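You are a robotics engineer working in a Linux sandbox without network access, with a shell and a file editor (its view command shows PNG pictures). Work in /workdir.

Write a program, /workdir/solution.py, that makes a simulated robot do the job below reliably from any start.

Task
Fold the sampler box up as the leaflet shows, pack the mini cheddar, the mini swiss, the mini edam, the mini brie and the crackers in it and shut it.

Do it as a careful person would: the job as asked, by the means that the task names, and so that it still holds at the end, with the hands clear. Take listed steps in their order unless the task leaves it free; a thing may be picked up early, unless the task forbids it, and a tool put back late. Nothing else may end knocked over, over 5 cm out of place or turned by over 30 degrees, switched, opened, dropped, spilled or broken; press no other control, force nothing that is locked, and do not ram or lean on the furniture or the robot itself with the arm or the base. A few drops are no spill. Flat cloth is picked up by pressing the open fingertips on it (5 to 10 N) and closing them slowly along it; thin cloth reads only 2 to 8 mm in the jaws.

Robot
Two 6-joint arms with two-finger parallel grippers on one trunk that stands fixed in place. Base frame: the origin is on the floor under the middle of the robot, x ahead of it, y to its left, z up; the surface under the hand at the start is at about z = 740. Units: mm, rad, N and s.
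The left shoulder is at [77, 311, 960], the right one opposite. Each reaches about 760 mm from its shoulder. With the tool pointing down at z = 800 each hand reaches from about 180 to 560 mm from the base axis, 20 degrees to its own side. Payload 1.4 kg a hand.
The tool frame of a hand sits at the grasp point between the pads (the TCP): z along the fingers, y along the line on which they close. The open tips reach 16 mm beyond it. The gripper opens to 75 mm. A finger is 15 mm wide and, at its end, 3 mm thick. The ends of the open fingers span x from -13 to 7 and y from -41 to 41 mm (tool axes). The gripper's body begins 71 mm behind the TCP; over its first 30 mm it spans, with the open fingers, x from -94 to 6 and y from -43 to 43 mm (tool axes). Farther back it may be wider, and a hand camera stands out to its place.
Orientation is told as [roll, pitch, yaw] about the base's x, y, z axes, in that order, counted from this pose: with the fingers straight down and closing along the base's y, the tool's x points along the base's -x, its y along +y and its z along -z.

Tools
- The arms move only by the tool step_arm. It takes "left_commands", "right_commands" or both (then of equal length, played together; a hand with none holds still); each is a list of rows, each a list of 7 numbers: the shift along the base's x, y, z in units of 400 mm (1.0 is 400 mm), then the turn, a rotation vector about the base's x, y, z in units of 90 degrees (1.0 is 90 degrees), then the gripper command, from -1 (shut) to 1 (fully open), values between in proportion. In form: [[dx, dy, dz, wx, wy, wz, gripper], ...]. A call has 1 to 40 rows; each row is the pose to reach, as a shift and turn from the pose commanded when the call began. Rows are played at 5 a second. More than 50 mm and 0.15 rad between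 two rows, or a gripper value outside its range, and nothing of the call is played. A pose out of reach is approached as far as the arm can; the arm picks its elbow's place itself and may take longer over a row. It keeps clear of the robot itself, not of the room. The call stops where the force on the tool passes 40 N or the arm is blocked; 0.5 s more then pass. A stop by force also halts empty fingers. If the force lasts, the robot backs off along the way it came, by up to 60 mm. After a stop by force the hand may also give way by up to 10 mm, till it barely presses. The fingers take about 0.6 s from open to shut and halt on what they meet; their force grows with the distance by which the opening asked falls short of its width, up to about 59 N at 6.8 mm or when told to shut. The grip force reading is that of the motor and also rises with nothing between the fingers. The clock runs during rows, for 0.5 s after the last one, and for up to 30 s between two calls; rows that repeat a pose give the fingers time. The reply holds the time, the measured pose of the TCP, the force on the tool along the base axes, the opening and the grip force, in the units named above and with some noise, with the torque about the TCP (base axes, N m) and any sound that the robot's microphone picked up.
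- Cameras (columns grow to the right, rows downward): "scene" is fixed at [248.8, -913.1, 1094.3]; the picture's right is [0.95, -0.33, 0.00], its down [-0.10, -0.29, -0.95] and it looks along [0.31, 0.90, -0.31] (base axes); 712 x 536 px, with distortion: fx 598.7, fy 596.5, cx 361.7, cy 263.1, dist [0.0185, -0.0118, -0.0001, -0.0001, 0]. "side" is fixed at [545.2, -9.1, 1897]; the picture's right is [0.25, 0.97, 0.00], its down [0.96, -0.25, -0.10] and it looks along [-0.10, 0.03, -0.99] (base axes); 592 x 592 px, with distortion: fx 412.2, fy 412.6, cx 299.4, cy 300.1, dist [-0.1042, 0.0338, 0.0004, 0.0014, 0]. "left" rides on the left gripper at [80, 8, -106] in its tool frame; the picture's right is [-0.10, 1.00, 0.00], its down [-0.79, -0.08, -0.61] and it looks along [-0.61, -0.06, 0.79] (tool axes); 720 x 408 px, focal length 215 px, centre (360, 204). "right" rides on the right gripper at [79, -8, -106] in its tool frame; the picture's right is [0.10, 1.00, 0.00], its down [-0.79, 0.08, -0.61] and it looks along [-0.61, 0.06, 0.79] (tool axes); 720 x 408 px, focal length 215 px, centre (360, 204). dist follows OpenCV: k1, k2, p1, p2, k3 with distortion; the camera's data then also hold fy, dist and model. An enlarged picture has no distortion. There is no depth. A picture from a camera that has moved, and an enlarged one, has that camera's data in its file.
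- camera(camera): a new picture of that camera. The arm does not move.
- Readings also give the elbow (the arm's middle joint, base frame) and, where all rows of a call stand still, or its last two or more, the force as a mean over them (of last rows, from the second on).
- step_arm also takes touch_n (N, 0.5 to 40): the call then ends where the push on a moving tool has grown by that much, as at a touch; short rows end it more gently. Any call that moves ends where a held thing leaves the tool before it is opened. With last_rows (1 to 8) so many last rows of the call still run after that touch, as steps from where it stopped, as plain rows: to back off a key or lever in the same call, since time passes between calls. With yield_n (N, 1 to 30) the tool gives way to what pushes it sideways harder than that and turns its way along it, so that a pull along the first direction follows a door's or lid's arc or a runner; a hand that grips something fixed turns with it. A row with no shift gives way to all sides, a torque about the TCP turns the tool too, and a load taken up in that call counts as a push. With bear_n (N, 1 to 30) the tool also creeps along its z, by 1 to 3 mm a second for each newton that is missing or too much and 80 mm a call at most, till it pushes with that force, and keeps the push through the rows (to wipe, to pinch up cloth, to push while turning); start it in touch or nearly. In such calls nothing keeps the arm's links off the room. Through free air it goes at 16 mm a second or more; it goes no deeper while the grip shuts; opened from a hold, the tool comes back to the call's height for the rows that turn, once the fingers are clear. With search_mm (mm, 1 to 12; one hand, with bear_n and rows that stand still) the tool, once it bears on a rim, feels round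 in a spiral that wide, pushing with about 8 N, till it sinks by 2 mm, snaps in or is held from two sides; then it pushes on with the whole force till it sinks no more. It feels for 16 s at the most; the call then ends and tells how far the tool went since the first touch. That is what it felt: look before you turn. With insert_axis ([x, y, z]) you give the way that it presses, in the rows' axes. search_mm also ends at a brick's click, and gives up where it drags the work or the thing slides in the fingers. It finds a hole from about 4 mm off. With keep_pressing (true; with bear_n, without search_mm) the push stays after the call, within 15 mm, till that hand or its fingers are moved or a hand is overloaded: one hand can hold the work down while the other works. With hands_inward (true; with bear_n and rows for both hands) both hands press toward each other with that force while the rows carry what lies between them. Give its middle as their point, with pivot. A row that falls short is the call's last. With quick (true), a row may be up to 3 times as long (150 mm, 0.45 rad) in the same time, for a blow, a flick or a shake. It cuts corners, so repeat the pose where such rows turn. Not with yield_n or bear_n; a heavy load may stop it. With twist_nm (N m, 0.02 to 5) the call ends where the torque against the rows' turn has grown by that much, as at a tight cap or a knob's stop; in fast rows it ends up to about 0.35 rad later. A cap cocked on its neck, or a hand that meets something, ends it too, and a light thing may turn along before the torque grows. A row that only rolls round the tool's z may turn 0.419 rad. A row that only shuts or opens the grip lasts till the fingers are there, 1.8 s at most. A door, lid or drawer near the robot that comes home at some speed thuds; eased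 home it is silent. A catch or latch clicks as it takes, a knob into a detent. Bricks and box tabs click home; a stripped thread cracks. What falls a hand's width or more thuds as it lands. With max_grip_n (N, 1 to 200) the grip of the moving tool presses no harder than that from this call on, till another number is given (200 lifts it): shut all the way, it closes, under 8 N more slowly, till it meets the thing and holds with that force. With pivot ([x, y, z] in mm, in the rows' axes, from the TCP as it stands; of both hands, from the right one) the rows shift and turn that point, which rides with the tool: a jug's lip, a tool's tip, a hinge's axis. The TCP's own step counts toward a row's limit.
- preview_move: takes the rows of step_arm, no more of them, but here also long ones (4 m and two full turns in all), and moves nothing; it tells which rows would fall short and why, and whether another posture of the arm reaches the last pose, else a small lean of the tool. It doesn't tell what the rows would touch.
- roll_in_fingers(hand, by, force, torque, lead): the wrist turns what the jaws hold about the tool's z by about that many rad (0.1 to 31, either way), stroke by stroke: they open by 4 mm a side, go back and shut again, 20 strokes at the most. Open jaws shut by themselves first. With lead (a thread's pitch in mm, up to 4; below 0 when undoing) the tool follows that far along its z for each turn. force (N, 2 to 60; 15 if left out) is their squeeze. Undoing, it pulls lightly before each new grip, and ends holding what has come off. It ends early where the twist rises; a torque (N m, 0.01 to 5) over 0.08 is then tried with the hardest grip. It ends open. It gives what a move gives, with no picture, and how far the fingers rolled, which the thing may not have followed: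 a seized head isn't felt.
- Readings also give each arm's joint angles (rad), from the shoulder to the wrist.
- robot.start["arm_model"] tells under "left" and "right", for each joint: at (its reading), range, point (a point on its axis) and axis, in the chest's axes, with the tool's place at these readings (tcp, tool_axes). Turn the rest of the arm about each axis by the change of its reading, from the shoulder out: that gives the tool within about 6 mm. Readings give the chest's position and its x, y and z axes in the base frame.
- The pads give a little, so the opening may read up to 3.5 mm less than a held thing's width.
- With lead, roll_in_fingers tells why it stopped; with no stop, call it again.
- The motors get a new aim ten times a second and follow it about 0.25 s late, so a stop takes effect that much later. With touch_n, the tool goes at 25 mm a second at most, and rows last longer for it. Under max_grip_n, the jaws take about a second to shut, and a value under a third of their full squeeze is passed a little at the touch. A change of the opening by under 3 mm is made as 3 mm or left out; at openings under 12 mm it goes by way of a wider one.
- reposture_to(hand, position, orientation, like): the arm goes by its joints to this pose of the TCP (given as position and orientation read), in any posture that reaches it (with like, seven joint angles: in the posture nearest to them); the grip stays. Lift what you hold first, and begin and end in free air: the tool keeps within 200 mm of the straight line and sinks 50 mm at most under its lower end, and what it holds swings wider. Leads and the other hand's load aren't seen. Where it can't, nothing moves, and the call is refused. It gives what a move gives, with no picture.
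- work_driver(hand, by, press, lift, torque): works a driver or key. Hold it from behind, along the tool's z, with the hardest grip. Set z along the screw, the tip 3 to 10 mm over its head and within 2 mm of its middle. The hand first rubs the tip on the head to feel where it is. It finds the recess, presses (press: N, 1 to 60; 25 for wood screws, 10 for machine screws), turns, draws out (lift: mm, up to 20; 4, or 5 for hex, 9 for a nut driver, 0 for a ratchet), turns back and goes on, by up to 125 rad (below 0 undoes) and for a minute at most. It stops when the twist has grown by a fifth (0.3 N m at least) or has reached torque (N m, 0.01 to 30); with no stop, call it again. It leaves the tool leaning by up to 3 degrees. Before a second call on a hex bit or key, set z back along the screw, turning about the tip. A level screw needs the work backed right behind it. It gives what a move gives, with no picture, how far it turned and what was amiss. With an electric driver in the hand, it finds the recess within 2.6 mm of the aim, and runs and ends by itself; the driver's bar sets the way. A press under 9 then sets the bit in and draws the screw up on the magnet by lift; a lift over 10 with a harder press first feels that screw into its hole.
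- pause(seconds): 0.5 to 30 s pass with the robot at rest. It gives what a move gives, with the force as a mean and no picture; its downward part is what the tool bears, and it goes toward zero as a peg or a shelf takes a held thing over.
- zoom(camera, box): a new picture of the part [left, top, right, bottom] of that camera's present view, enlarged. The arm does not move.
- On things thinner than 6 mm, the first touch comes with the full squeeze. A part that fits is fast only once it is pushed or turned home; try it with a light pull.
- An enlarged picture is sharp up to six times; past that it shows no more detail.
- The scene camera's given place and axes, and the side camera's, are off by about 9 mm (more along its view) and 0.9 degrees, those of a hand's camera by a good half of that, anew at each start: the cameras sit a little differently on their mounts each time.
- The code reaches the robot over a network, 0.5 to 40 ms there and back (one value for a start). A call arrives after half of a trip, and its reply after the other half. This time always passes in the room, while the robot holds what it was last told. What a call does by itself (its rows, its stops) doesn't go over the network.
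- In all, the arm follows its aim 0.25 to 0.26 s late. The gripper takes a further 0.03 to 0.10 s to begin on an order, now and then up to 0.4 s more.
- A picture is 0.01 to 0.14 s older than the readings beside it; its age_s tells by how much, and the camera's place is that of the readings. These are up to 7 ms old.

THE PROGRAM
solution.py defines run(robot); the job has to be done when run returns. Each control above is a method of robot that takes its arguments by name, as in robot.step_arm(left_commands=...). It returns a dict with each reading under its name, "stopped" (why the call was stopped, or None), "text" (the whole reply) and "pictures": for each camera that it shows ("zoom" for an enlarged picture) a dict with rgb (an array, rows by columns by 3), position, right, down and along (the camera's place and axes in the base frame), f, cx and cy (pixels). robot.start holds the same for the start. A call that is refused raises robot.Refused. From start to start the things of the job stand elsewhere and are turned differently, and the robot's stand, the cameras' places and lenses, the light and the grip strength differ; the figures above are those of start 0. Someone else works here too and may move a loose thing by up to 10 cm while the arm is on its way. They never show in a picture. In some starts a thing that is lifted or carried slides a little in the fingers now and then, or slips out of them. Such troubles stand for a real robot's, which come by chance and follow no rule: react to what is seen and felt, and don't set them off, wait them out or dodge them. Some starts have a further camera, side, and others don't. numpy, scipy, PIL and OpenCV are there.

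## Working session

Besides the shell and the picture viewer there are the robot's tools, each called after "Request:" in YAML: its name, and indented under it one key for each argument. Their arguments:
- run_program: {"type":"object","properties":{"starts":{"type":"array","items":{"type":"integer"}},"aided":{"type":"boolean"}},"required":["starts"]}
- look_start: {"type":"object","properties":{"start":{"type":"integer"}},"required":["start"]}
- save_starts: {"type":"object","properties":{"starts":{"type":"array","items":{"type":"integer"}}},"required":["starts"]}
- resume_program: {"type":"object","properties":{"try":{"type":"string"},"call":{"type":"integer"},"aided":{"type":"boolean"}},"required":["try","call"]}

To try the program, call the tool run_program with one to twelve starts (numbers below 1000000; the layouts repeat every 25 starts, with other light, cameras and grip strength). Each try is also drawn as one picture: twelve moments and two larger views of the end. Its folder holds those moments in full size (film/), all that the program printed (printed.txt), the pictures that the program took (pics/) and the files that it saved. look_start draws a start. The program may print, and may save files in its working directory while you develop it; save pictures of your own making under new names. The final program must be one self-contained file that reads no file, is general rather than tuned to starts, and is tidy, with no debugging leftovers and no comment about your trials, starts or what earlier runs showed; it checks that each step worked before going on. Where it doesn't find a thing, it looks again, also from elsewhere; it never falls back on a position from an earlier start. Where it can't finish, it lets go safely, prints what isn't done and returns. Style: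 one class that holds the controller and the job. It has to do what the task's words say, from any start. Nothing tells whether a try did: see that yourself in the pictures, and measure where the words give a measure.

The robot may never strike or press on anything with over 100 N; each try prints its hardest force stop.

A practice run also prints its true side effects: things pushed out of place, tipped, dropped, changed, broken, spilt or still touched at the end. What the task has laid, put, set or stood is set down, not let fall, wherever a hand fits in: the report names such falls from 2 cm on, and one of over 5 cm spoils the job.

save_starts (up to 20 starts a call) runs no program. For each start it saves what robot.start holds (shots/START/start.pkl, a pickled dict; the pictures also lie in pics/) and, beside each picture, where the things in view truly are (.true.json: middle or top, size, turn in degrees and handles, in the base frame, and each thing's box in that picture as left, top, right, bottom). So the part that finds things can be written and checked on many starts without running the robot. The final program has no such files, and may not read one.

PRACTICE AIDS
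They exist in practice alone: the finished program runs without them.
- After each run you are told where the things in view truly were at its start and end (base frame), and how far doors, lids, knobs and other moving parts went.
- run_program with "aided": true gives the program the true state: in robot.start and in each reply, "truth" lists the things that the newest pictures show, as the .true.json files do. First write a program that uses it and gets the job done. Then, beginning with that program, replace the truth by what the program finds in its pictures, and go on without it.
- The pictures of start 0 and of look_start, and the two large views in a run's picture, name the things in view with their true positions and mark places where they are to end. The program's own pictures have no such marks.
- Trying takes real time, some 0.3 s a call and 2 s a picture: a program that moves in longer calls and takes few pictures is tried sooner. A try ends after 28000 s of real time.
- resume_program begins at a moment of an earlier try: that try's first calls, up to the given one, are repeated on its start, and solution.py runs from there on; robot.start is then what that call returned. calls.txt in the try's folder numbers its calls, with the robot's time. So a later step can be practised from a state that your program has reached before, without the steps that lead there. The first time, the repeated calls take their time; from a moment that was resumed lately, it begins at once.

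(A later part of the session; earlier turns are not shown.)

Request:
resume_program:
  try: "059_start22"
  call: 787
  aided: true

```text
start 22: the program ran to its end; ended at 680 s after 57 calls; force stops 0; side effects: none; picture: runs/060_start22/film.png
truly, at the start (base frame, mm): sampler box middle [417.0, -21.0, 741.0], turned 174.0 degrees; mini cheddar middle [511.0, 260.0, 751.0], turned 85.0 degrees; sampler box inside top [417.0, -23.0, 743.0], turned 174.0 degrees; mini swiss middle [404.0, -555.0, 751.0], turned -16.0 degrees; mini edam middle [383.0, 271.0, 751.0], turned -17.0 degrees; mini brie middle [673.0, 206.0, 751.0], turned -32.0 degrees; crackers middle [508.0, -542.0, 751.0], turned 56.0 degrees; sampler box right front ear middle [307.0, 118.0, 741.0], turned to -0.0 degrees (shut 90.0, open 0.0); sampler box right side middle [294.0, -9.0, 741.0], turned to 0.0 degrees (shut 90.0, open 0.0); sampler box front wall middle [430.0, 107.0, 741.0], turned to -0.0 degrees (shut 90.0, open 0.0); sampler box wall top middle [432.0, 136.0, 741.0], turned to -0.0 degrees (shut 90.0, open 0.0); sampler box inner wall middle [435.0, 166.0, 741.0], turned to 0.0 degrees (shut 90.0, open 0.0); sampler box lid flap middle [380.0, -389.0, 741.0], turned to 0.0 degrees (shut 90.0, open 0.0); sampler box right back ear middle [282.0, -136.0, 741.0], turned to 0.0 degrees (shut 90.0, open 0.0); sampler box left front ear middle [552.0, 94.0, 741.0], turned to -0.0 degrees (shut 90.0, open 0.0); sampler box left side middle [539.0, -33.0, 741.0], turned to 0.0 degrees (shut 90.0, open 0.0)
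truly, at the end (base frame, mm): sampler box middle [414.0, 114.0, 742.0], turned 179.0 degrees; mini cheddar middle [511.0, 260.0, 751.0], turned 85.0 degrees; sampler box inside top [414.0, 112.0, 743.0], turned 179.0 degrees; mini swiss middle [404.0, -555.0, 751.0], turned -16.0 degrees; mini edam middle [383.0, 271.0, 751.0], turned -17.0 degrees; mini brie middle [673.0, 206.0, 751.0], turned -32.0 degrees; crackers middle [508.0, -542.0, 751.0], turned 56.0 degrees; sampler box lid flap middle [410.0, -255.0, 747.0], turned to 14.2 degrees (shut 90.0, open 0.0); sampler box right front ear middle [348.0, 213.0, 769.0], turned to 89.6 degrees (shut 90.0, open 0.0); sampler box wall top middle [415.0, 212.0, 795.0], turned to 78.2 degrees (shut 90.0, open 0.0); sampler box front wall middle [415.0, 216.0, 768.0], turned to 89.6 degrees (shut 90.0, open 0.0); sampler box inner wall middle [415.0, 208.0, 770.0], turned to 100.9 degrees (shut 90.0, open 0.0); sampler box right lid wing middle [299.0, -140.0, 744.0], turned to 7.7 degrees (shut 90.0, open 0.0); sampler box right side middle [317.0, 115.0, 768.0], turned to 88.8 degrees (shut 90.0, open 0.0); sampler box lid middle [412.0, -137.0, 741.0], turned to 0.0 degrees (shut 90.0, open 0.0)
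truly, parts that move: sampler box right front ear turns from 90 (shut) to 0 (open) degrees: -0 at the start, -0 to 89.6 on the way, 89.6 at the end; sampler box right side turns from 90 (shut) to 0 (open) degrees: 0 at the start, 0 to 88.8 on the way, 88.8 at the end; sampler box front wall turns from 90 (shut) to 0 (open) degrees: -0 at the start, -0 to 89.7 on the way, 89.6 at the end; sampler box wall top turns from 90 (shut) to 0 (open) degrees: -0 at the start, -0 to 79.6 on the way, 78.2 at the end; sampler box inner wall turns from 90 (shut) to 0 (open) degrees: 0 at the start, 0 to 101.1 on the way, 100.9 at the end; sampler box lid flap turns from 90 (shut) to 0 (open) degrees: 0 at the start, 0 to 14.2 on the way, 14.2 at the end; sampler box right back ear turns from 90 (shut) to 0 (open) degrees: 0 at the start, 0 to 83.4 on the way, 83.4 at the end; sampler box left front ear turns from 90 (shut) to 0 (open) degrees: -0 at the start, -0 to -0 on the way, -0 at the end
lift wing+ right 1.8 {along: 220, flip: 1, pitch: 0}
  settled [0.2 0.3 0.2]
   {'wing+': 2} miss [-0.1 -1.3  0.9] F [ 0.2  1.2 20.8] gap 62 wing+=2 
   {'wing+': 5} miss [-0.1 -2.   0.9] F [ 1.5  0.2 26.1] gap 62 wing+=4 
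   {'wing+': 9} miss [-0.5 -1.7  0.8] F [ 2.1 -0.7 26. ] gap 62 wing+=9 
   {'wing+': 15} miss [-0.2 -1.5  1. ] F [ 2.4  0.  23.3] gap 62 wing+=15 
   {'wing+': 25} miss [ 0.4 -1.1  1.1] F [ 0.9  1.1 23.4] gap 61 wing+=25 
   {'wing+': 35} miss [-10.3  -2.1  -4.3] F [-1.3 -0.1 21.5] gap 29 wing+=8 
   {'wing+': 45} miss [-18.   -4.3 -11.5] F [-3.  -0.3 17.1] gap 0 wing+=8 
   {'wing+': 22} miss [-22.2  -4.8  -4.2] F [-5.  -1.1 10. ] gap 0 wing+=8 
   {'wing+': 22} miss [ 7.5 -2.8  1.6] F [-0.6 -2.4  3. ] gap 75 wing+=8 
   {'wing+': 22} miss [-0.3  0.4  0.1] F [ 0.  -0.3 -1.1] gap 75 wing+=8 
flap=14 wing+=8 box [414.0, 114.0, 742.0] 179.0 tilt 0
SAVED  844 t 680.1
```

```bash
cd /workdir; ls dev; wc -l dev/*.py; cat solution.py
```

```text
__pycache__
band.py
core.py
crop.py
errmodel.py
errmodel2.py
exp.py
geo.py
guard2.pkl
handfit.py
hf11.pkl
hf4.pkl
hf7.pkl
ident.py
jc.py
job.py
lib.py
m.png
m2.png
model.py
montage.py
plan.py
rect.png
rect.py
t1.py
t2.py
t_cal.py
t_core.py
t_edge.py
t_g4.py
t_guard.py
t_guard2.py
t_guard3.py
t_plan.py
t_tips.py
tb.py
tips.py
tl.py
truths.py
    20 dev/band.py
   601 dev/core.py
     9 dev/crop.py
    36 dev/errmodel.py
    22 dev/errmodel2.py
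   102 dev/exp.py
    14 dev/geo.py
    54 dev/handfit.py
    26 dev/ident.py
    29 dev/jc.py
   359 dev/job.py
    92 dev/lib.py
    52 dev/model.py
    17 dev/montage.py
   236 dev/plan.py
    21 dev/rect.py
     5 dev/t1.py
    14 dev/t2.py
    10 dev/t_cal.py
    15 dev/t_core.py
    10 dev/t_edge.py
     8 dev/t_g4.py
    30 dev/t_guard.py
    30 dev/t_guard2.py
    24 dev/t_guard3.py
     9 dev/t_plan.py
    16 dev/t_tips.py
     6 dev/tb.py
    14 dev/tips.py
     9 dev/tl.py
    12 dev/truths.py
  1902 total
import sys
sys.path.insert(0,'/workdir/dev')
from exp import *
def run(robot):
    c=resume(robot)
    def done(): c.sync(); print(' '.join(x for x in c.tang().split() if x[:2] in('wi','fl','li','ba')),c.tbox()); c.save()
    c.watch=1
    c.lift('wing+',45); done()
```

```bash
cd /workdir; cat dev/core.py
```

```text
import re
from types import SimpleNamespace

import cv2
import numpy as np
from scipy.optimize import least_squares
from scipy.spatial.transform import Rotation

HANDS = ("left", "right")
OTHER = {"left": "right", "right": "left"}
TABLE = 740.0
CARD = 3.0
UP = np.array([0.0, 0.0, 1.0])
DOWN = np.diag([-1.0, 1.0, -1.0])
JOINTS = [0, 1, 3, 4, 5, 6]
rad = np.radians

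# Joint servos: gain (N m / rad), dead band of friction, its growth with load, flex and play.
GAIN = np.array([80.0, 80.0, 80.0, 10.0, 10.0, 10.0])
BAND = rad([0.38, 0.52, 0.95, 0.78, 0.72, 0.80])
BAND_PER_NM = rad([0.0, 0.10, 0.0, 0.4, 0.6, 0.0])
FLEX_PER_NM = rad([0.06, 0.05, 0.07, 0.6, 0.5, 0.5])
PLAY = rad([0.18, 0.07, 0.03, 0.08, 0.12, 0.11])
HURRY = np.array([0, 0, 0, 0.6, 0.6, 0.6])
STAND_LEAN = rad(-0.8)


def mirrored(poly, sx, sy=1):
    points = [(sx * x, sy * y) for x, y in poly]
    return points if sx * sy > 0 else points[::-1]


def symmetric(half):
    return half + mirrored(half, -1)


def blank_panels():
    """The flat blank: name -> (parent, point on the crease, crease axis, outline).

    The origin is the middle of the floor; x runs across the blank and y toward the lid."""
    side = [(96.5, -98.2), (149.8, -98.2), (149.8, 98.2), (96.5, 98.2)]
    ear = [(99.7, 98.2), (147.7, 98.2), (147.7, 138.6), (137.5, 158.2), (99.7, 158.2)]
    wing = [(91.8, 161.2), (100.5, 162.8), (109.5, 168.3), (118.8, 178.5), (127.5, 191.5),
            (136.8, 210), (136.8, 322.5), (91.8, 341.2)]
    inner = [(35.3, -212.6), (39, -215.7), (68, -215.7), (71.7, -212.6), (90.5, -212.6), (93.7, -161.3)]
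    panels = {
        "base": (None, (0, 0), (0, 0), symmetric([(96.5, -101.6), (96.5, 101.5)])),
        "front": ("base", (0, -101.6), (-1, 0), symmetric([(98, -154.7), (98, -101.6)])),
        "top": ("front", (0, -154.7), (-1, 0), symmetric([(93.7, -161.3), (94, -154.7)])),
        "inner": ("top", (0, -161.3), (-1, 0), symmetric(inner)),
        "back": ("base", (0, 101.5), (1, 0), symmetric([(96.5, 101.5), (96.5, 154.4)])),
        "lid": ("back", (0, 154.4), (1, 0), symmetric([(92.5, 154.4), (92.5, 347.5)])),
        "flap": ("lid", (0, 347.5), (1, 0), symmetric([(87.3, 347.5), (75.2, 392)])),
    }
    for s, tag in ((1, "+"), (-1, "-")):
        panels["side" + tag] = ("base", (96.5 * s, 0), (0, -s), mirrored(side, s))
        panels["fear" + tag] = ("side" + tag, (0, -98.2), (-1, 0), mirrored(ear, s, -1))
        panels["bear" + tag] = ("side" + tag, (0, 98.2), (1, 0), mirrored(ear, s))
        panels["wing" + tag] = ("lid", (91.8 * s, 0), (0, -s), mirrored(wing, s))
    return {name: SimpleNamespace(parent=parent, point=np.array([*point, 0.0]), axis=np.array([*axis, 0.0]),
                                  outline=np.array(outline, np.float32))
            for name, (parent, point, axis, outline) in panels.items()}


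PANELS = blank_panels()
CREASES = list(PANELS)[1:]


def unit(v):
    v = np.asarray(v, float)
    return v / np.maximum(np.linalg.norm(v, axis=-1, keepdims=True), 1e-12)


def turn(v):
    return Rotation.from_rotvec(v).as_matrix()


def turn_of(R):
    return Rotation.from_matrix(R).as_rotvec()


def running_turns(R):
    """Rotation vectors of a smooth sequence of rotations, without a jump at half a turn."""
    turns = turn_of(R)
    for i in range(1, len(turns)):
        if np.linalg.norm(turns[i] - turns[i - 1]) > np.pi:
            turns[i] -= 2 * np.pi * unit(turns[i])
    return turns


def apply(R, v):
    return (R @ np.asarray(v, float)[..., None])[..., 0]


def nearest_rotation(M):
    u, _, vt = np.linalg.svd(M)
    return u @ vt


def angle_about(axis, a, b):
    return np.arctan2(np.sum(axis * np.cross(a, b), -1),
                      np.sum(a * b, -1) - np.sum(a * axis, -1) * np.sum(b * axis, -1))


def axes_from(z, x):
    z = unit(z)
    x = unit(x - z * np.sum(x * z, -1, keepdims=True))
    return np.stack([x, np.cross(z, x), z], -1)


def arm_from(model, chest):
    points = np.array(model["point"])[JOINTS] + chest
    axes = unit(np.array(model["axis"])[JOINTS])
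    tcp, tool = np.array(model["tcp"]) + chest, nearest_rotation(np.array(model["tool_axes"]).T)
    wrist = points[4] + axes[4] * ((points[5] - points[4]) @ axes[4])
    return SimpleNamespace(at=np.array(model["at"])[JOINTS], range=np.array(model["range"])[JOINTS], points=points,
                           axes=axes, tcp=tcp, tool=tool, wrist=wrist, offset=np.zeros(6), stand=(np.eye(3), np.zeros(3)))


def forward(arm, q):
    """Tool place and axes, joint points and joint axes for joint angles of shape (..., 6)."""
    q = np.asarray(q, float)
    R, t = np.broadcast_to(arm.stand[0], q.shape[:-1] + (3, 3)), np.broadcast_to(arm.stand[1], q.shape[:-1] + (3,))
    steps = turn(((q - arm.at)[..., None] * arm.axes).reshape(-1, 3)).reshape(q.shape + (3, 3))
    points, axes = [], []
    for i in range(6):
        points.append(R @ arm.points[i] + t)
        axes.append(R @ arm.axes[i])
        R = R @ steps[..., i, :, :]
        t = points[-1] - R @ arm.points[i]
    return R @ arm.tcp + t, R @ arm.tool, np.stack(points, -2), np.stack(axes, -2)


def inverse(arm, p, R):
    """Elbow-up joint angles for poses (n, 3), (n, 3, 3), and how far (rad) each stays inside the limits."""
    p, R = (p - arm.stand[1]) @ arm.stand[0], arm.stand[0].T @ R
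    normal, foot = arm.axes[1], arm.points[0]
    radial = np.cross(normal, UP)
    wrist = p + R @ (arm.tool.T @ (arm.wrist - arm.tcp))
    swing = angle_about(UP, radial, wrist - foot)
    back = turn(-swing[:, None] * UP)
    wrist, rest = apply(back, wrist - foot) + foot, back @ R @ arm.tool.T
    tilt_axis = unit(np.cross(normal, rest @ arm.axes[5])) * np.sign(np.cross(normal, arm.axes[5]) @ arm.axes[4])
    pitch = angle_about(normal, arm.axes[4], tilt_axis)
    rest = turn(-pitch[:, None] * normal) @ rest
    tilt = angle_about(arm.axes[4], arm.axes[5], rest @ arm.axes[5])
    rest = turn(-tilt[:, None] * arm.axes[4]) @ rest
    roll = angle_about(arm.axes[5], arm.tool[:, 0], rest @ arm.tool[:, 0])

    def flat(v):
        return v @ radial - 1j * v[..., 2]

    upper, fore = flat(arm.points[2] - arm.points[1]), flat(arm.points[3] - arm.points[2])
    goal = flat(wrist - arm.points[1]) - flat(arm.wrist - arm.points[3]) * np.exp(1j * pitch)
    cosine = (abs(goal) ** 2 - abs(upper) ** 2 - abs(fore) ** 2) / (2 * abs(upper) * abs(fore))
    bend = np.arccos(np.clip(cosine, -1, 1))
    elbow = bend - np.angle(fore / upper)
    shoulder = np.angle(goal / (upper + fore * np.exp(1j * elbow)))
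    change = np.stack([swing * arm.axes[0][2], shoulder, elbow, pitch - shoulder - elbow, tilt, roll], -1)
    middle = arm.range.mean(1)
    q = (arm.at + change - middle + np.pi) % (2 * np.pi) - np.pi + middle
    room = np.minimum(q - arm.range[:, 0], arm.range[:, 1] - q).min(-1)
    return q, np.minimum(room, np.where(cosine < 1, bend - 0.2, 0.8 - cosine))


def gravity_torque(arm, q):
    p, R, points, axes = forward(arm, q)
    masses = ((1, (points[..., 1, :] + points[..., 2, :]) / 2, 1.47),
              (2, (points[..., 2, :] + points[..., 3, :]) / 2, 0.98),
              (3, (points[..., 3, :] + points[..., 4, :]) / 2, 0.47),
              (4, points[..., 5, :], 0.40), (5, p + R @ np.array([-35.0, 0, -90]), 0.70))
    lever = np.cross(UP, axes)
    return sum(-9.81e-3 * kg * np.sum(lever * (centre[..., None, :] - points), -1) * (np.arange(6) <= link)
               for link, centre, kg in masses)


def push_offsets(arm, q, pushes):
    """How far the joint commands must lead for the tool to give a force (N) and a torque about the TCP (N mm)."""
    p, _, points, axes = forward(arm, q)
    torques = np.cross(p[..., None, :] - points, pushes[..., None, :3]) + pushes[..., None, 3:]
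    return np.sum(axes * torques, -1) / 1000 * (1 / GAIN + FLEX_PER_NM)


HAND_BALLS = np.array([[-45, 0, -166, 35], [-45, 0, -125, 35], [80, 0, -110, 18]]
                      + [[x, y, -80, 30] for x in (-70, -18) for y in (-20, 20)]
                      + [[-5, y, z, 22] for y in (-20, 20) for z in (0, -40)], float)


def arm_balls(arm, q):
    """Balls (..., n, 3) with radii that cover the arm and half the room that it keeps from the other one."""
    p, R, points, axes = forward(arm, q)
    normal, wrist = axes[..., 1, :], points[..., 4, :]
    shoulder, elbow, fore = (points[..., i, :] - normal * np.sum((points[..., i, :] - wrist) * normal, -1, keepdims=True)
                             for i in (1, 2, 3))
    crook = elbow + 30 * np.cross(unit(fore - elbow), normal)
    links = ([(shoulder + u * (elbow - shoulder), 56) for u in (0.5, 0.7, 0.85)] + [(elbow, 68), (fore, 54), (wrist, 48)]
             + [(crook + u * (fore - crook), 45) for u in np.arange(0.15, 0.95, 0.15)] + [((fore + wrist) / 2, 48)])
    hand = p[..., None, :] + HAND_BALLS[:, :3] @ np.swapaxes(R, -1, -2)
    return np.concatenate([np.stack([c for c, _ in links], -2), hand], -2), np.r_[[r for _, r in links], HAND_BALLS[:, 3]]


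def apart(a, b):
    """Free room between two sets of balls."""
    return (np.linalg.norm(a[0][..., :, None, :] - b[0][..., None, :, :], axis=-1) - a[1][:, None] - b[1]).min((-1, -2))


def chest_room(balls):
    centres, radii = balls
    beyond = np.maximum([-200, -430, 800] - centres, centres - [174, 430, 895])
    return (np.linalg.norm(np.maximum(beyond, 0), axis=-1) + np.minimum(beyond.max(-1), 0) - radii)[..., 3:].min(-1)


def camera_of(picture):
    return nearest_rotation(np.array([picture[k] for k in ("right", "down", "along")]).T), np.array(picture["position"])


def project(picture, pose, points):
    d = (points - pose[1]) @ pose[0]
    x, y = d[..., 0] / np.maximum(d[..., 2], 1.0), d[..., 1] / np.maximum(d[..., 2], 1.0)
    if "dist" in picture:
        k1, k2, p1, p2, k3 = picture["dist"]
        r = np.minimum(x * x + y * y, 1.5)
        gain = 1 + r * (k1 + r * (k2 + r * k3))
        x, y = x * gain + 2 * p1 * x * y + p2 * (r + 2 * x * x), y * gain + p1 * (r + 2 * y * y) + 2 * p2 * x * y
    return np.stack([picture["cx"] + picture["f"] * x, picture["cy"] + picture.get("fy", picture["f"]) * y], -1)


def in_view(picture, pose, points, border=3):
    uv = project(picture, pose, points)
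    height, width = picture["rgb"].shape[:2]
    return (((points - pose[1]) @ pose[0][:, 2] > 30) & (uv > border).all(-1)
            & (uv[..., 0] < width - border) & (uv[..., 1] < height - border))


def sample(image, uv):
    uv = uv.astype(np.float32) - np.float32(0.5)
    return cv2.remap(image, uv[..., 0], uv[..., 1], cv2.INTER_LINEAR, borderMode=cv2.BORDER_REPLICATE)


def colour_masks(picture):
    """Pixels that have the colour of card, and pixels that have the colour of the table."""
    smooth = cv2.GaussianBlur(picture["rgb"].astype(np.float32), (0, 0), 1.0)
    red, green, blue = np.moveaxis(smooth, 2, 0)
    total = red + green + blue + 10
    card = ((red - green) / total > 0.03) & ((green - blue) / total > 0.015) & (total > 110) & (blue / total > 0.17)
    return card.astype(np.float32), ((green - red) / total > 0.05).astype(np.float32) * (green > blue)


def box_frame(place):
    return turn(UP * place[2]), np.array([place[0], place[1], TABLE])


def flat_outline(step=5.0):
    points, directions = [], []
    for panel in PANELS.values():
        for a, b in zip(panel.outline, np.roll(panel.outline, -1, 0)):
            along, count = unit(b - a), int(np.linalg.norm(b - a) // step)
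            for i in range(count):
                p = a + (b - a) * (i + 0.5) / count
                outside = (float(p[0] + 6 * along[1]), float(p[1] - 6 * along[0]))
                if all(cv2.pointPolygonTest(q.outline, outside, False) < 0 for q in PANELS.values()):
                    points.append([*p, CARD])
                    directions.append([*along, 0])
    return np.array(points), np.array(directions)


FLAT_POINTS, FLAT_DIRECTIONS = flat_outline()


def locate_blank(views, near=None, cell=5.0):
    """Coarse place (x, y, yaw) of the flat blank from (picture, pose) pairs, with the share that matches."""
    xs, ys = np.arange(-150, 1100, cell), np.arange(-800, 800, cell)
    ground = np.stack(np.broadcast_arrays(xs[:, None], ys[None], TABLE + CARD), -1)
    votes = np.zeros(ground.shape[:2], np.float32)
    for picture, pose in views:
        card, table = colour_masks(picture)
        votes += sample(card - table, project(picture, pose, ground)) * in_view(picture, pose, ground)
    votes = np.clip(votes, -1, 1)
    half, best = int(430 / cell), (-np.inf, None)
    padded = cv2.copyMakeBorder(votes, half, half, half, half, cv2.BORDER_CONSTANT, value=0)
    for yaw in rad(np.arange(0, 360, 2.0)) if near is None else near[2] + rad(np.arange(-12, 13, 2.0)):
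        shape = np.zeros((2 * half + 1,) * 2, np.uint8)
        for panel in PANELS.values():
            corners = (panel.outline @ turn(UP * yaw)[:2, :2].T / cell + half)[:, ::-1]
            cv2.fillPoly(shape, [np.round(corners * 16).astype(np.int32)], 1, shift=4)
        kernel = 2.0 * shape - cv2.dilate(shape, np.ones((13, 13), np.uint8))
        score = cv2.matchTemplate(padded, kernel.astype(np.float32), cv2.TM_CCORR) / np.abs(kernel).sum()
        i, j = np.unravel_index(score.argmax(), score.shape)
        best = max(best, (score[i, j], (xs[i], ys[j], yaw)), key=lambda b: b[0])
    return np.array(best[1]), best[0]


def fit_camera_to_blank(picture, pose, place, reach=45):
    """Camera pose from the flat blank's outline, with its information matrix; None if too little of it shows."""
    frame, origin = box_frame(place)
    points, directions = origin + FLAT_POINTS @ frame.T, FLAT_DIRECTIONS @ frame.T
    red = picture["rgb"][..., 0].astype(np.float32)
    card, table = colour_masks(picture)
    card = cv2.GaussianBlur(card, (0, 0), 1.0)
    R, t = pose
    for span in [s for s in (45, 35, 25, 16, 10, 6, 3, 2, 2) if s <= reach]:
        uv = project(picture, (R, t), points)
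        normal = unit(project(picture, (R, t), points + directions / 2) - uv)[:, ::-1] * [-1, 1]
        step = 0.5 if span > 4 else 0.25
        offsets, k = np.arange(-span - 2, span + 2.01, step), int(0.75 / step)
        lines = uv[:, None] + normal[:, None] * offsets[:, None]
        profile = sample(card * 120 if span > 4 else red, lines)
        drop = np.pad(profile[:, :-2 * k] - profile[:, 2 * k:], ((0, 0), (k, k)))
        score = drop * sample(table, lines + 6 * normal[:, None]) * (sample(card, lines - 3 * normal[:, None]) > 0.5)
        found, strength = peaks(score * np.exp(-0.5 * (offsets / span) ** 2), drop, offsets)
        good = (strength > 8) & in_view(picture, (R, t), points)
        if good.sum() < 40:
            return None
        targets, sigma = (uv + normal * found[:, None])[good], max(0.3, span / 5)

        def misfit(x):
            seen = project(picture, (turn(x[3:]) @ R, t + x[:3]), points[good])
            return np.sum((seen - targets) * normal[good], 1)

        for _ in range(4):
            r, J = linearise(misfit, [0.1] * 3 + [1e-4] * 3)
            weight = 1 / (sigma ** 2 + r ** 2)
            information = J.T @ (J * weight[:, None])
            x = -np.linalg.solve(information + np.diag([1 / 25] * 3 + [1e3] * 3), J.T @ (weight * r))
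            R, t = turn(x[3:]) @ R, t + x[:3]
    return SimpleNamespace(R=R, t=t, information=information, count=good.sum()) if np.median(abs(r)) < 0.5 else None


def peaks(score, value, offsets):
    """For each row, the offset with the best score, refined on value, and that score."""
    rows, j = np.arange(len(score)), np.clip(score.argmax(1), 1, len(offsets) - 2)
    before, here, after = value[rows, j - 1], value[rows, j], value[rows, j + 1]
    shift = 0.5 * (before - after) / np.minimum(before - 2 * here + after, -1e-6)
    return offsets[j] + (offsets[1] - offsets[0]) * np.clip(shift, -1, 1), score[rows, j]


def linearise(function, steps):
    value = function(np.zeros(len(steps)))
    return value, np.array([(function(e * h) - value) / h for e, h in zip(np.eye(len(steps)), steps)]).T


class Setback(Exception):
    """A step did not go as planned."""


class Rig:
    carrying = False

    def __init__(self, robot):
        self.robot = robot
        self.reply = robot.start
        chest = np.array(robot.start["chest position"])
        self.nominal, self.arms = ({h: arm_from(robot.start["arm_model"][h], chest) for h in HANDS} for _ in range(2))
        self.command = {h: self.read_joints(h) for h in HANDS}
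        self.opening = {h: robot.start[h + "_finger_gap"] for h in HANDS}
        self.pushes, self.trim, self.leads = ({h: np.zeros(6) for h in HANDS} for _ in range(3))
        self.bands = dict.fromkeys(HANDS, BAND)
        self.mounts, self.fixed = {}, {}
        for name, picture in robot.start["pictures"].items():
            R, t = camera_of(picture)
            if name in HANDS:
                p, tool = self.read_pose(name)
                self.mounts[name] = (tool.T @ R, tool.T @ (t - p))
            else:
                self.fixed[name] = (R, t)
        self.place = None
        self.angles = dict.fromkeys(CREASES, 0.0)

    # ---- readings

    def read_pose(self, h):
        return (np.array(self.reply[h + "_position"]),
                Rotation.from_euler("xyz", self.reply[h + "_orientation"]).as_matrix() @ DOWN)

    def read_joints(self, h):
        """The read joint angles, refined by the read tool pose."""
        (p, R), q = self.read_pose(h), np.array(self.reply[h + "_joint angles"])[JOINTS]
        here, axes_here, points, axes = forward(self.nominal[h], q)
        J = np.vstack([np.cross(axes, here - points).T, 130 * axes.T])
        return q + np.linalg.solve(J.T @ J + 150 ** 2 * np.eye(6), J.T @ np.r_[p - here, 130 * turn_of(R @ axes_here.T)])

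    def give(self, h, q, lag):
        """What flex and play add to the read joint angles when the command leads them by lag."""
        load = GAIN * (lag - np.clip(lag, -1.5 * BAND, 1.5 * BAND))
        return FLEX_PER_NM * (gravity_torque(self.arms[h], q) - load) - PLAY * np.tanh(2 * lag / BAND)

    def joints(self, h):
        q = self.read_joints(h)
        return q + self.arms[h].offset + self.give(h, q, self.command[h] - q)

    def pose(self, h):
        return forward(self.arms[h], self.joints(h))[:2]

    def gap(self, h):
        return self.reply[h + "_finger_gap"]

    def force(self, h):
        return np.array(self.reply.get(h + "_mean force", self.reply[h + "_contact_force"]))

    # ---- motion

    def call(self, name, **arguments):
        reply = getattr(self.robot, name)(**arguments)
        if "left_position" in reply:
            self.reply = reply
        return reply

    def commands_for(self, h, path, pushes=None):
        """Joint commands that lead the true joints along path against friction, pushing with pushes (N)."""
        arm = self.arms[h]
        torque = gravity_torque(arm, path)
        bands = self.bands[h] + BAND_PER_NM * np.abs(torque)
        extra = np.zeros_like(path) if pushes is None else push_offsets(arm, path, pushes)
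        here = self.joints(h)
        lead, commands = self.leads[h], []
        for q, weight, band, push in zip(path, torque, bands, extra):
            moving = np.abs(q - here) > rad(0.08)
            lead = np.where(moving, np.sign(q - here), 0.7 * lead)
            here = np.where(moving, q, here)
            commands.append(q - arm.offset - FLEX_PER_NM * weight + lead * (band + PLAY) + push + self.trim[h])
        self.leads[h], commands = lead, np.array(commands)
        commands[:-1] += HURRY * np.diff(path, axis=0)
        return np.clip(commands, arm.range[:, 0] + 0.01, arm.range[:, 1] - 0.01)

    def learn(self, h, before, most=7.0, unloaded=False):
        """Take from the last move what the joints need beyond their friction, up to a force of most (N)."""
        arm, q = self.arms[h], self.read_joints(h)
        band = self.bands[h] + BAND_PER_NM * np.abs(gravity_torque(arm, q))
        stretch = 1 + GAIN * FLEX_PER_NM
        drive = self.command[h] - q - (push_offsets(arm, q, self.pushes[h]) + self.trim[h]) / stretch
        way = np.sign(self.leads[h]) * ((q - before) * self.leads[h] > rad(0.15))
        surplus = np.where(way != 0, drive - way * band, drive - np.clip(drive, -band, band))
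        if unloaded:
            self.bands[h] = np.clip(self.bands[h] + 0.15 * way * surplus, 0.5 * BAND, 2 * BAND)
        p, _, points, axes = forward(arm, q)
        limit = most * np.linalg.norm(np.cross(axes, p - points), axis=1) / 1000 / GAIN + rad(0.5)
        self.trim[h] = np.clip(self.trim[h] + 0.75 * stretch * surplus, -limit, limit)

    def play(self, plans, hold=0, **options):
        """Play {hand: (joint commands, openings)} in step; rows that are too long are split."""
        count = max(len(q) for q, _ in plans.values())
        todo = {h: np.c_[q, np.broadcast_to(gaps, len(q))][np.minimum(np.arange(count + hold), len(q) - 1)]
                for h, (q, gaps) in plans.items()}
        for _ in range(30):
            todo, arguments = self.split_rows(todo), {}
            for h, rows in todo.items():
                (p0, R0), (p, R) = (forward(self.nominal[h], q)[:2] for q in (self.command[h], rows[:40, :6]))
                arguments[h + "_commands"] = np.c_[(p - p0) / 400, running_turns(R @ R0.T) / (np.pi / 2),
                                                   np.clip(rows[:40, 6] / 37.5 - 1, -1, 1)].tolist()
            stopped, played = self.call("step_arm", **arguments, **options)["stopped"], len(p)
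            if stopped:
                played = min(int(re.search(r"row (\d+)|$", stopped).group(1) or played), played) - 1
            for h, rows in todo.items():
                self.command[h], self.opening[h] = rows[max(played - 1, 0), :6], rows[max(played - 1, 0), 6]
                todo[h] = rows[played:]
            if stopped:
                wanted, self.command = self.command, {h: self.read_joints(h) for h in HANDS}
                if self.carrying or "left the tool" not in stopped:
                    self.pushes, self.trim = ({h: np.zeros(6) for h in HANDS} for _ in range(2))
                    raise Setback(stopped)
                for h in set(HANDS) - set(todo):
                    self.play({h: (wanted[h][None], self.opening[h])}, 1)
            if not any(map(len, todo.values())):
                return
        raise Setback("the arm keeps stopping")

    def split_rows(self, todo):
        table = {h: np.vstack([np.r_[self.command[h], self.opening[h]], rows]) for h, rows in todo.items()}
        parts = 1
        for h, rows in table.items():
            p, R = forward(self.arms[h], rows[:, :6])[:2]
            turns = np.linalg.norm(turn_of(R[1:] @ R[:-1].transpose(0, 2, 1)), axis=1)
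            parts = np.maximum(parts, np.ceil(np.maximum(np.linalg.norm(np.diff(p, axis=0), axis=1) / 45, turns / 0.14)))
        times = np.concatenate([i + np.arange(1, n + 1) / n for i, n in enumerate(parts)])
        return {h: np.array([np.interp(times, np.arange(len(rows)), c) for c in rows.T]).T for h, rows in table.items()}

    def joint_line(self, h, start, goal, step=32.0):
        p, R = forward(self.arms[h], np.linspace(start, goal, 9))[:2]
        span = max(np.linalg.norm(np.diff(p, axis=0), axis=1).max() / step,
                   np.linalg.norm(turn_of(R[1:] @ R[:-1].transpose(0, 2, 1)), axis=1).max() / 0.125)
        return np.linspace(start, goal, int(8 * span) + 2)[1:]

    def swing(self, goals, gaps=None, hold=1):
        """Move hands straight in joint space to true joint angles."""
        gaps = {**self.opening, **(gaps or {})}
        self.play({h: (self.commands_for(h, self.joint_line(h, self.joints(h), q)), gaps[h]) for h, q in goals.items()}, hold)

    def solve(self, h, p, R):
        q, room = inverse(self.arms[h], np.array([p], float), np.array([R]))
        return q[0] if room[0] > 0 else None

    # ---- pictures

    def camera_pose(self, name):
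        if name not in HANDS:
            return self.fixed[name]
        (p, tool), (R, t) = self.pose(name), self.mounts[name]
        return tool @ R, p + tool @ t

    def look(self, name):
        return self.call("camera", camera=name)["pictures"][name], self.camera_pose(name)

    def look_close(self, name, points, margin=12):
        """An enlarged picture that frames the points."""
        whole, pose = self.robot.start["pictures"][name], self.camera_pose(name)
        size = np.array(whole["rgb"].shape[1::-1], float)
        uv = project(whole, pose, np.asarray(points))
        low, high = np.clip(uv.min(0) - margin, 0, size), np.clip(uv.max(0) + margin, 0, size)
        half = size * np.clip(((high - low) / size).max(), 1 / 6, 1) / 2
        centre = np.clip((low + high) / 2, half, size - half)
        box = [int(v) for v in np.r_[centre - half, centre + half]]
        return self.call("zoom", camera=name, box=box)["pictures"]["zoom"], pose

    # ---- calibration

    def park(self, h):
        foot = self.arms[h].points[0]
        outward = unit([1.0, 0.8 * np.sign(foot[1]), 0.0])
        return self.solve(h, np.r_[(foot + 270 * outward)[:2], TABLE + 250], axes_from(-UP, -outward))

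    def survey_postures(self, h, count=6):
        """Varied postures from which the hand's camera sees much of the blank."""
        rng, n = np.random.default_rng(0), 3000
        frame, origin = box_frame(self.place)
        outline = origin + FLAT_POINTS[::6] @ frame.T
        side = np.sign(self.arms[h].points[0][1])
        p = np.c_[rng.uniform(260, 500, n), side * rng.uniform(-40, 260, n), TABLE + rng.uniform(70, 170, n)]
        R = turn(np.c_[rng.uniform(-0.5, 0.5, (n, 2)), np.zeros(n)]) @ turn(rng.uniform(-3, 3, (n, 1)) * UP) @ DOWN
        q, room = inverse(self.arms[h], p, R)
        mount, eye = self.mounts[h]
        local = (outline - (p + R @ eye)[:, None]) @ (R @ mount)
        x, y = local[..., 0] / local[..., 2], local[..., 1] / local[..., 2]
        seen = ((local[..., 2] > 0) & (abs(x) < 1.55) & (y > -0.85) & (y < np.where(abs(x) < 0.8, -0.05, 0.85))).mean(1)
        options = q[(room > 0.15) & ((p + R @ eye)[:, 2] > TABLE + 130) & (seen > 0.45)]
        chosen = [options.mean(0)]
        for _ in range(count):
            apart = np.linalg.norm((options[:, None] - np.array(chosen)) * [1.5, 1, 1, 1.3, 1.5, 0.6], axis=2).min(1)
            chosen.append(options[apart.argmax()])
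        return sorted(chosen[1:], key=lambda q: q[5])

    def survey(self):
        """Find the blank, and from it the joints' offsets and the cameras' true places."""
        self.swing({h: self.park(h) for h in HANDS}, dict.fromkeys(HANDS, 75.0))
        self.place, match = locate_blank([self.look(name) for name in self.fixed])
        sightings = []
        for h in HANDS:
            for q in self.survey_postures(h):
                self.swing({h: q}, hold=2)
                fit = self.sight_blank(*self.look(h))
                if fit:
                    read = self.read_joints(h)
                    sightings.append((h, read + self.give(h, read, self.command[h] - read), fit))
            self.swing({h: self.park(h)})
        rms = self.calibrate_arms(sightings)
        frame, origin = box_frame(self.place)
        for name in self.fixed:
            fit = self.sight_blank(*self.look_close(name, origin + FLAT_POINTS @ frame.T, margin=30))
            if fit:
                self.fixed[name] = (fit.R, fit.t)
        return match, len(sightings), rms

    def sight_blank(self, picture, pose):
        """Where the camera must be for the flat blank to lie at its supposed place."""
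        seen, _ = locate_blank([(picture, pose)], near=self.place)
        fit = fit_camera_to_blank(picture, pose, seen, reach=25)
        if fit:
            (frame, origin), (seen_frame, seen_origin) = box_frame(self.place), box_frame(seen)
            spin = frame @ seen_frame.T
            both = np.kron(np.eye(2), spin)
            fit.R, fit.t = spin @ fit.R, spin @ (fit.t - seen_origin) + origin
            fit.information = both @ fit.information @ both.T
        return fit

    def calibrate_arms(self, sightings):
        frame, origin = box_frame(self.place)
        scatter = np.diag([0.4 ** 2] * 3 + [rad(0.15) ** 2] * 3)
        roots = [np.linalg.cholesky(np.linalg.inv(scatter + 4 * np.linalg.inv(fit.information))).T
                 for _, _, fit in sightings]
        spread = np.r_[40, 40, rad(4), np.tile(np.r_[rad([0.7, 1.3, 1.0, 2, 1.5, 2.5]), 3, 3, 3, rad([0.35] * 3),
                                                     7, 3, 3, rad([0.2, 0.4])], 2)]

        def unpack(x, h):
            own, foot = x[3 + 17 * HANDS.index(h):][:17], self.arms[h].points[0]
            lean = turn([own[15], own[16] + STAND_LEAN, 0.0])
            self.arms[h].offset, self.arms[h].stand = own[:6], (lean, foot + own[12:15] - lean @ foot)
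            return turn(own[9:12]) @ self.mounts[h][0], self.mounts[h][1] + own[6:9]

        def misfit(scaled):
            x, out = scaled * spread, [scaled]
            spin, mounts = turn(UP * x[2]), {h: unpack(x, h) for h in HANDS}
            for (h, q, fit), root in zip(sightings, roots):
                p, tool = forward(self.arms[h], q + self.arms[h].offset)[:2]
                seen = spin @ (fit.t - origin) + origin + np.r_[x[:2], 0]
                out.append(root @ np.r_[p + tool @ mounts[h][1] - seen, turn_of(tool @ mounts[h][0] @ (spin @ fit.R).T)])
            return np.concatenate(out)

        result = least_squares(misfit, np.zeros(len(spread)), loss="soft_l1", f_scale=2.0)
        x = result.x * spread
        self.place = self.place + x[:3]
        self.mounts = {h: unpack(x, h) for h in HANDS}
        return np.sqrt(np.mean(result.fun[len(spread):] ** 2))
```

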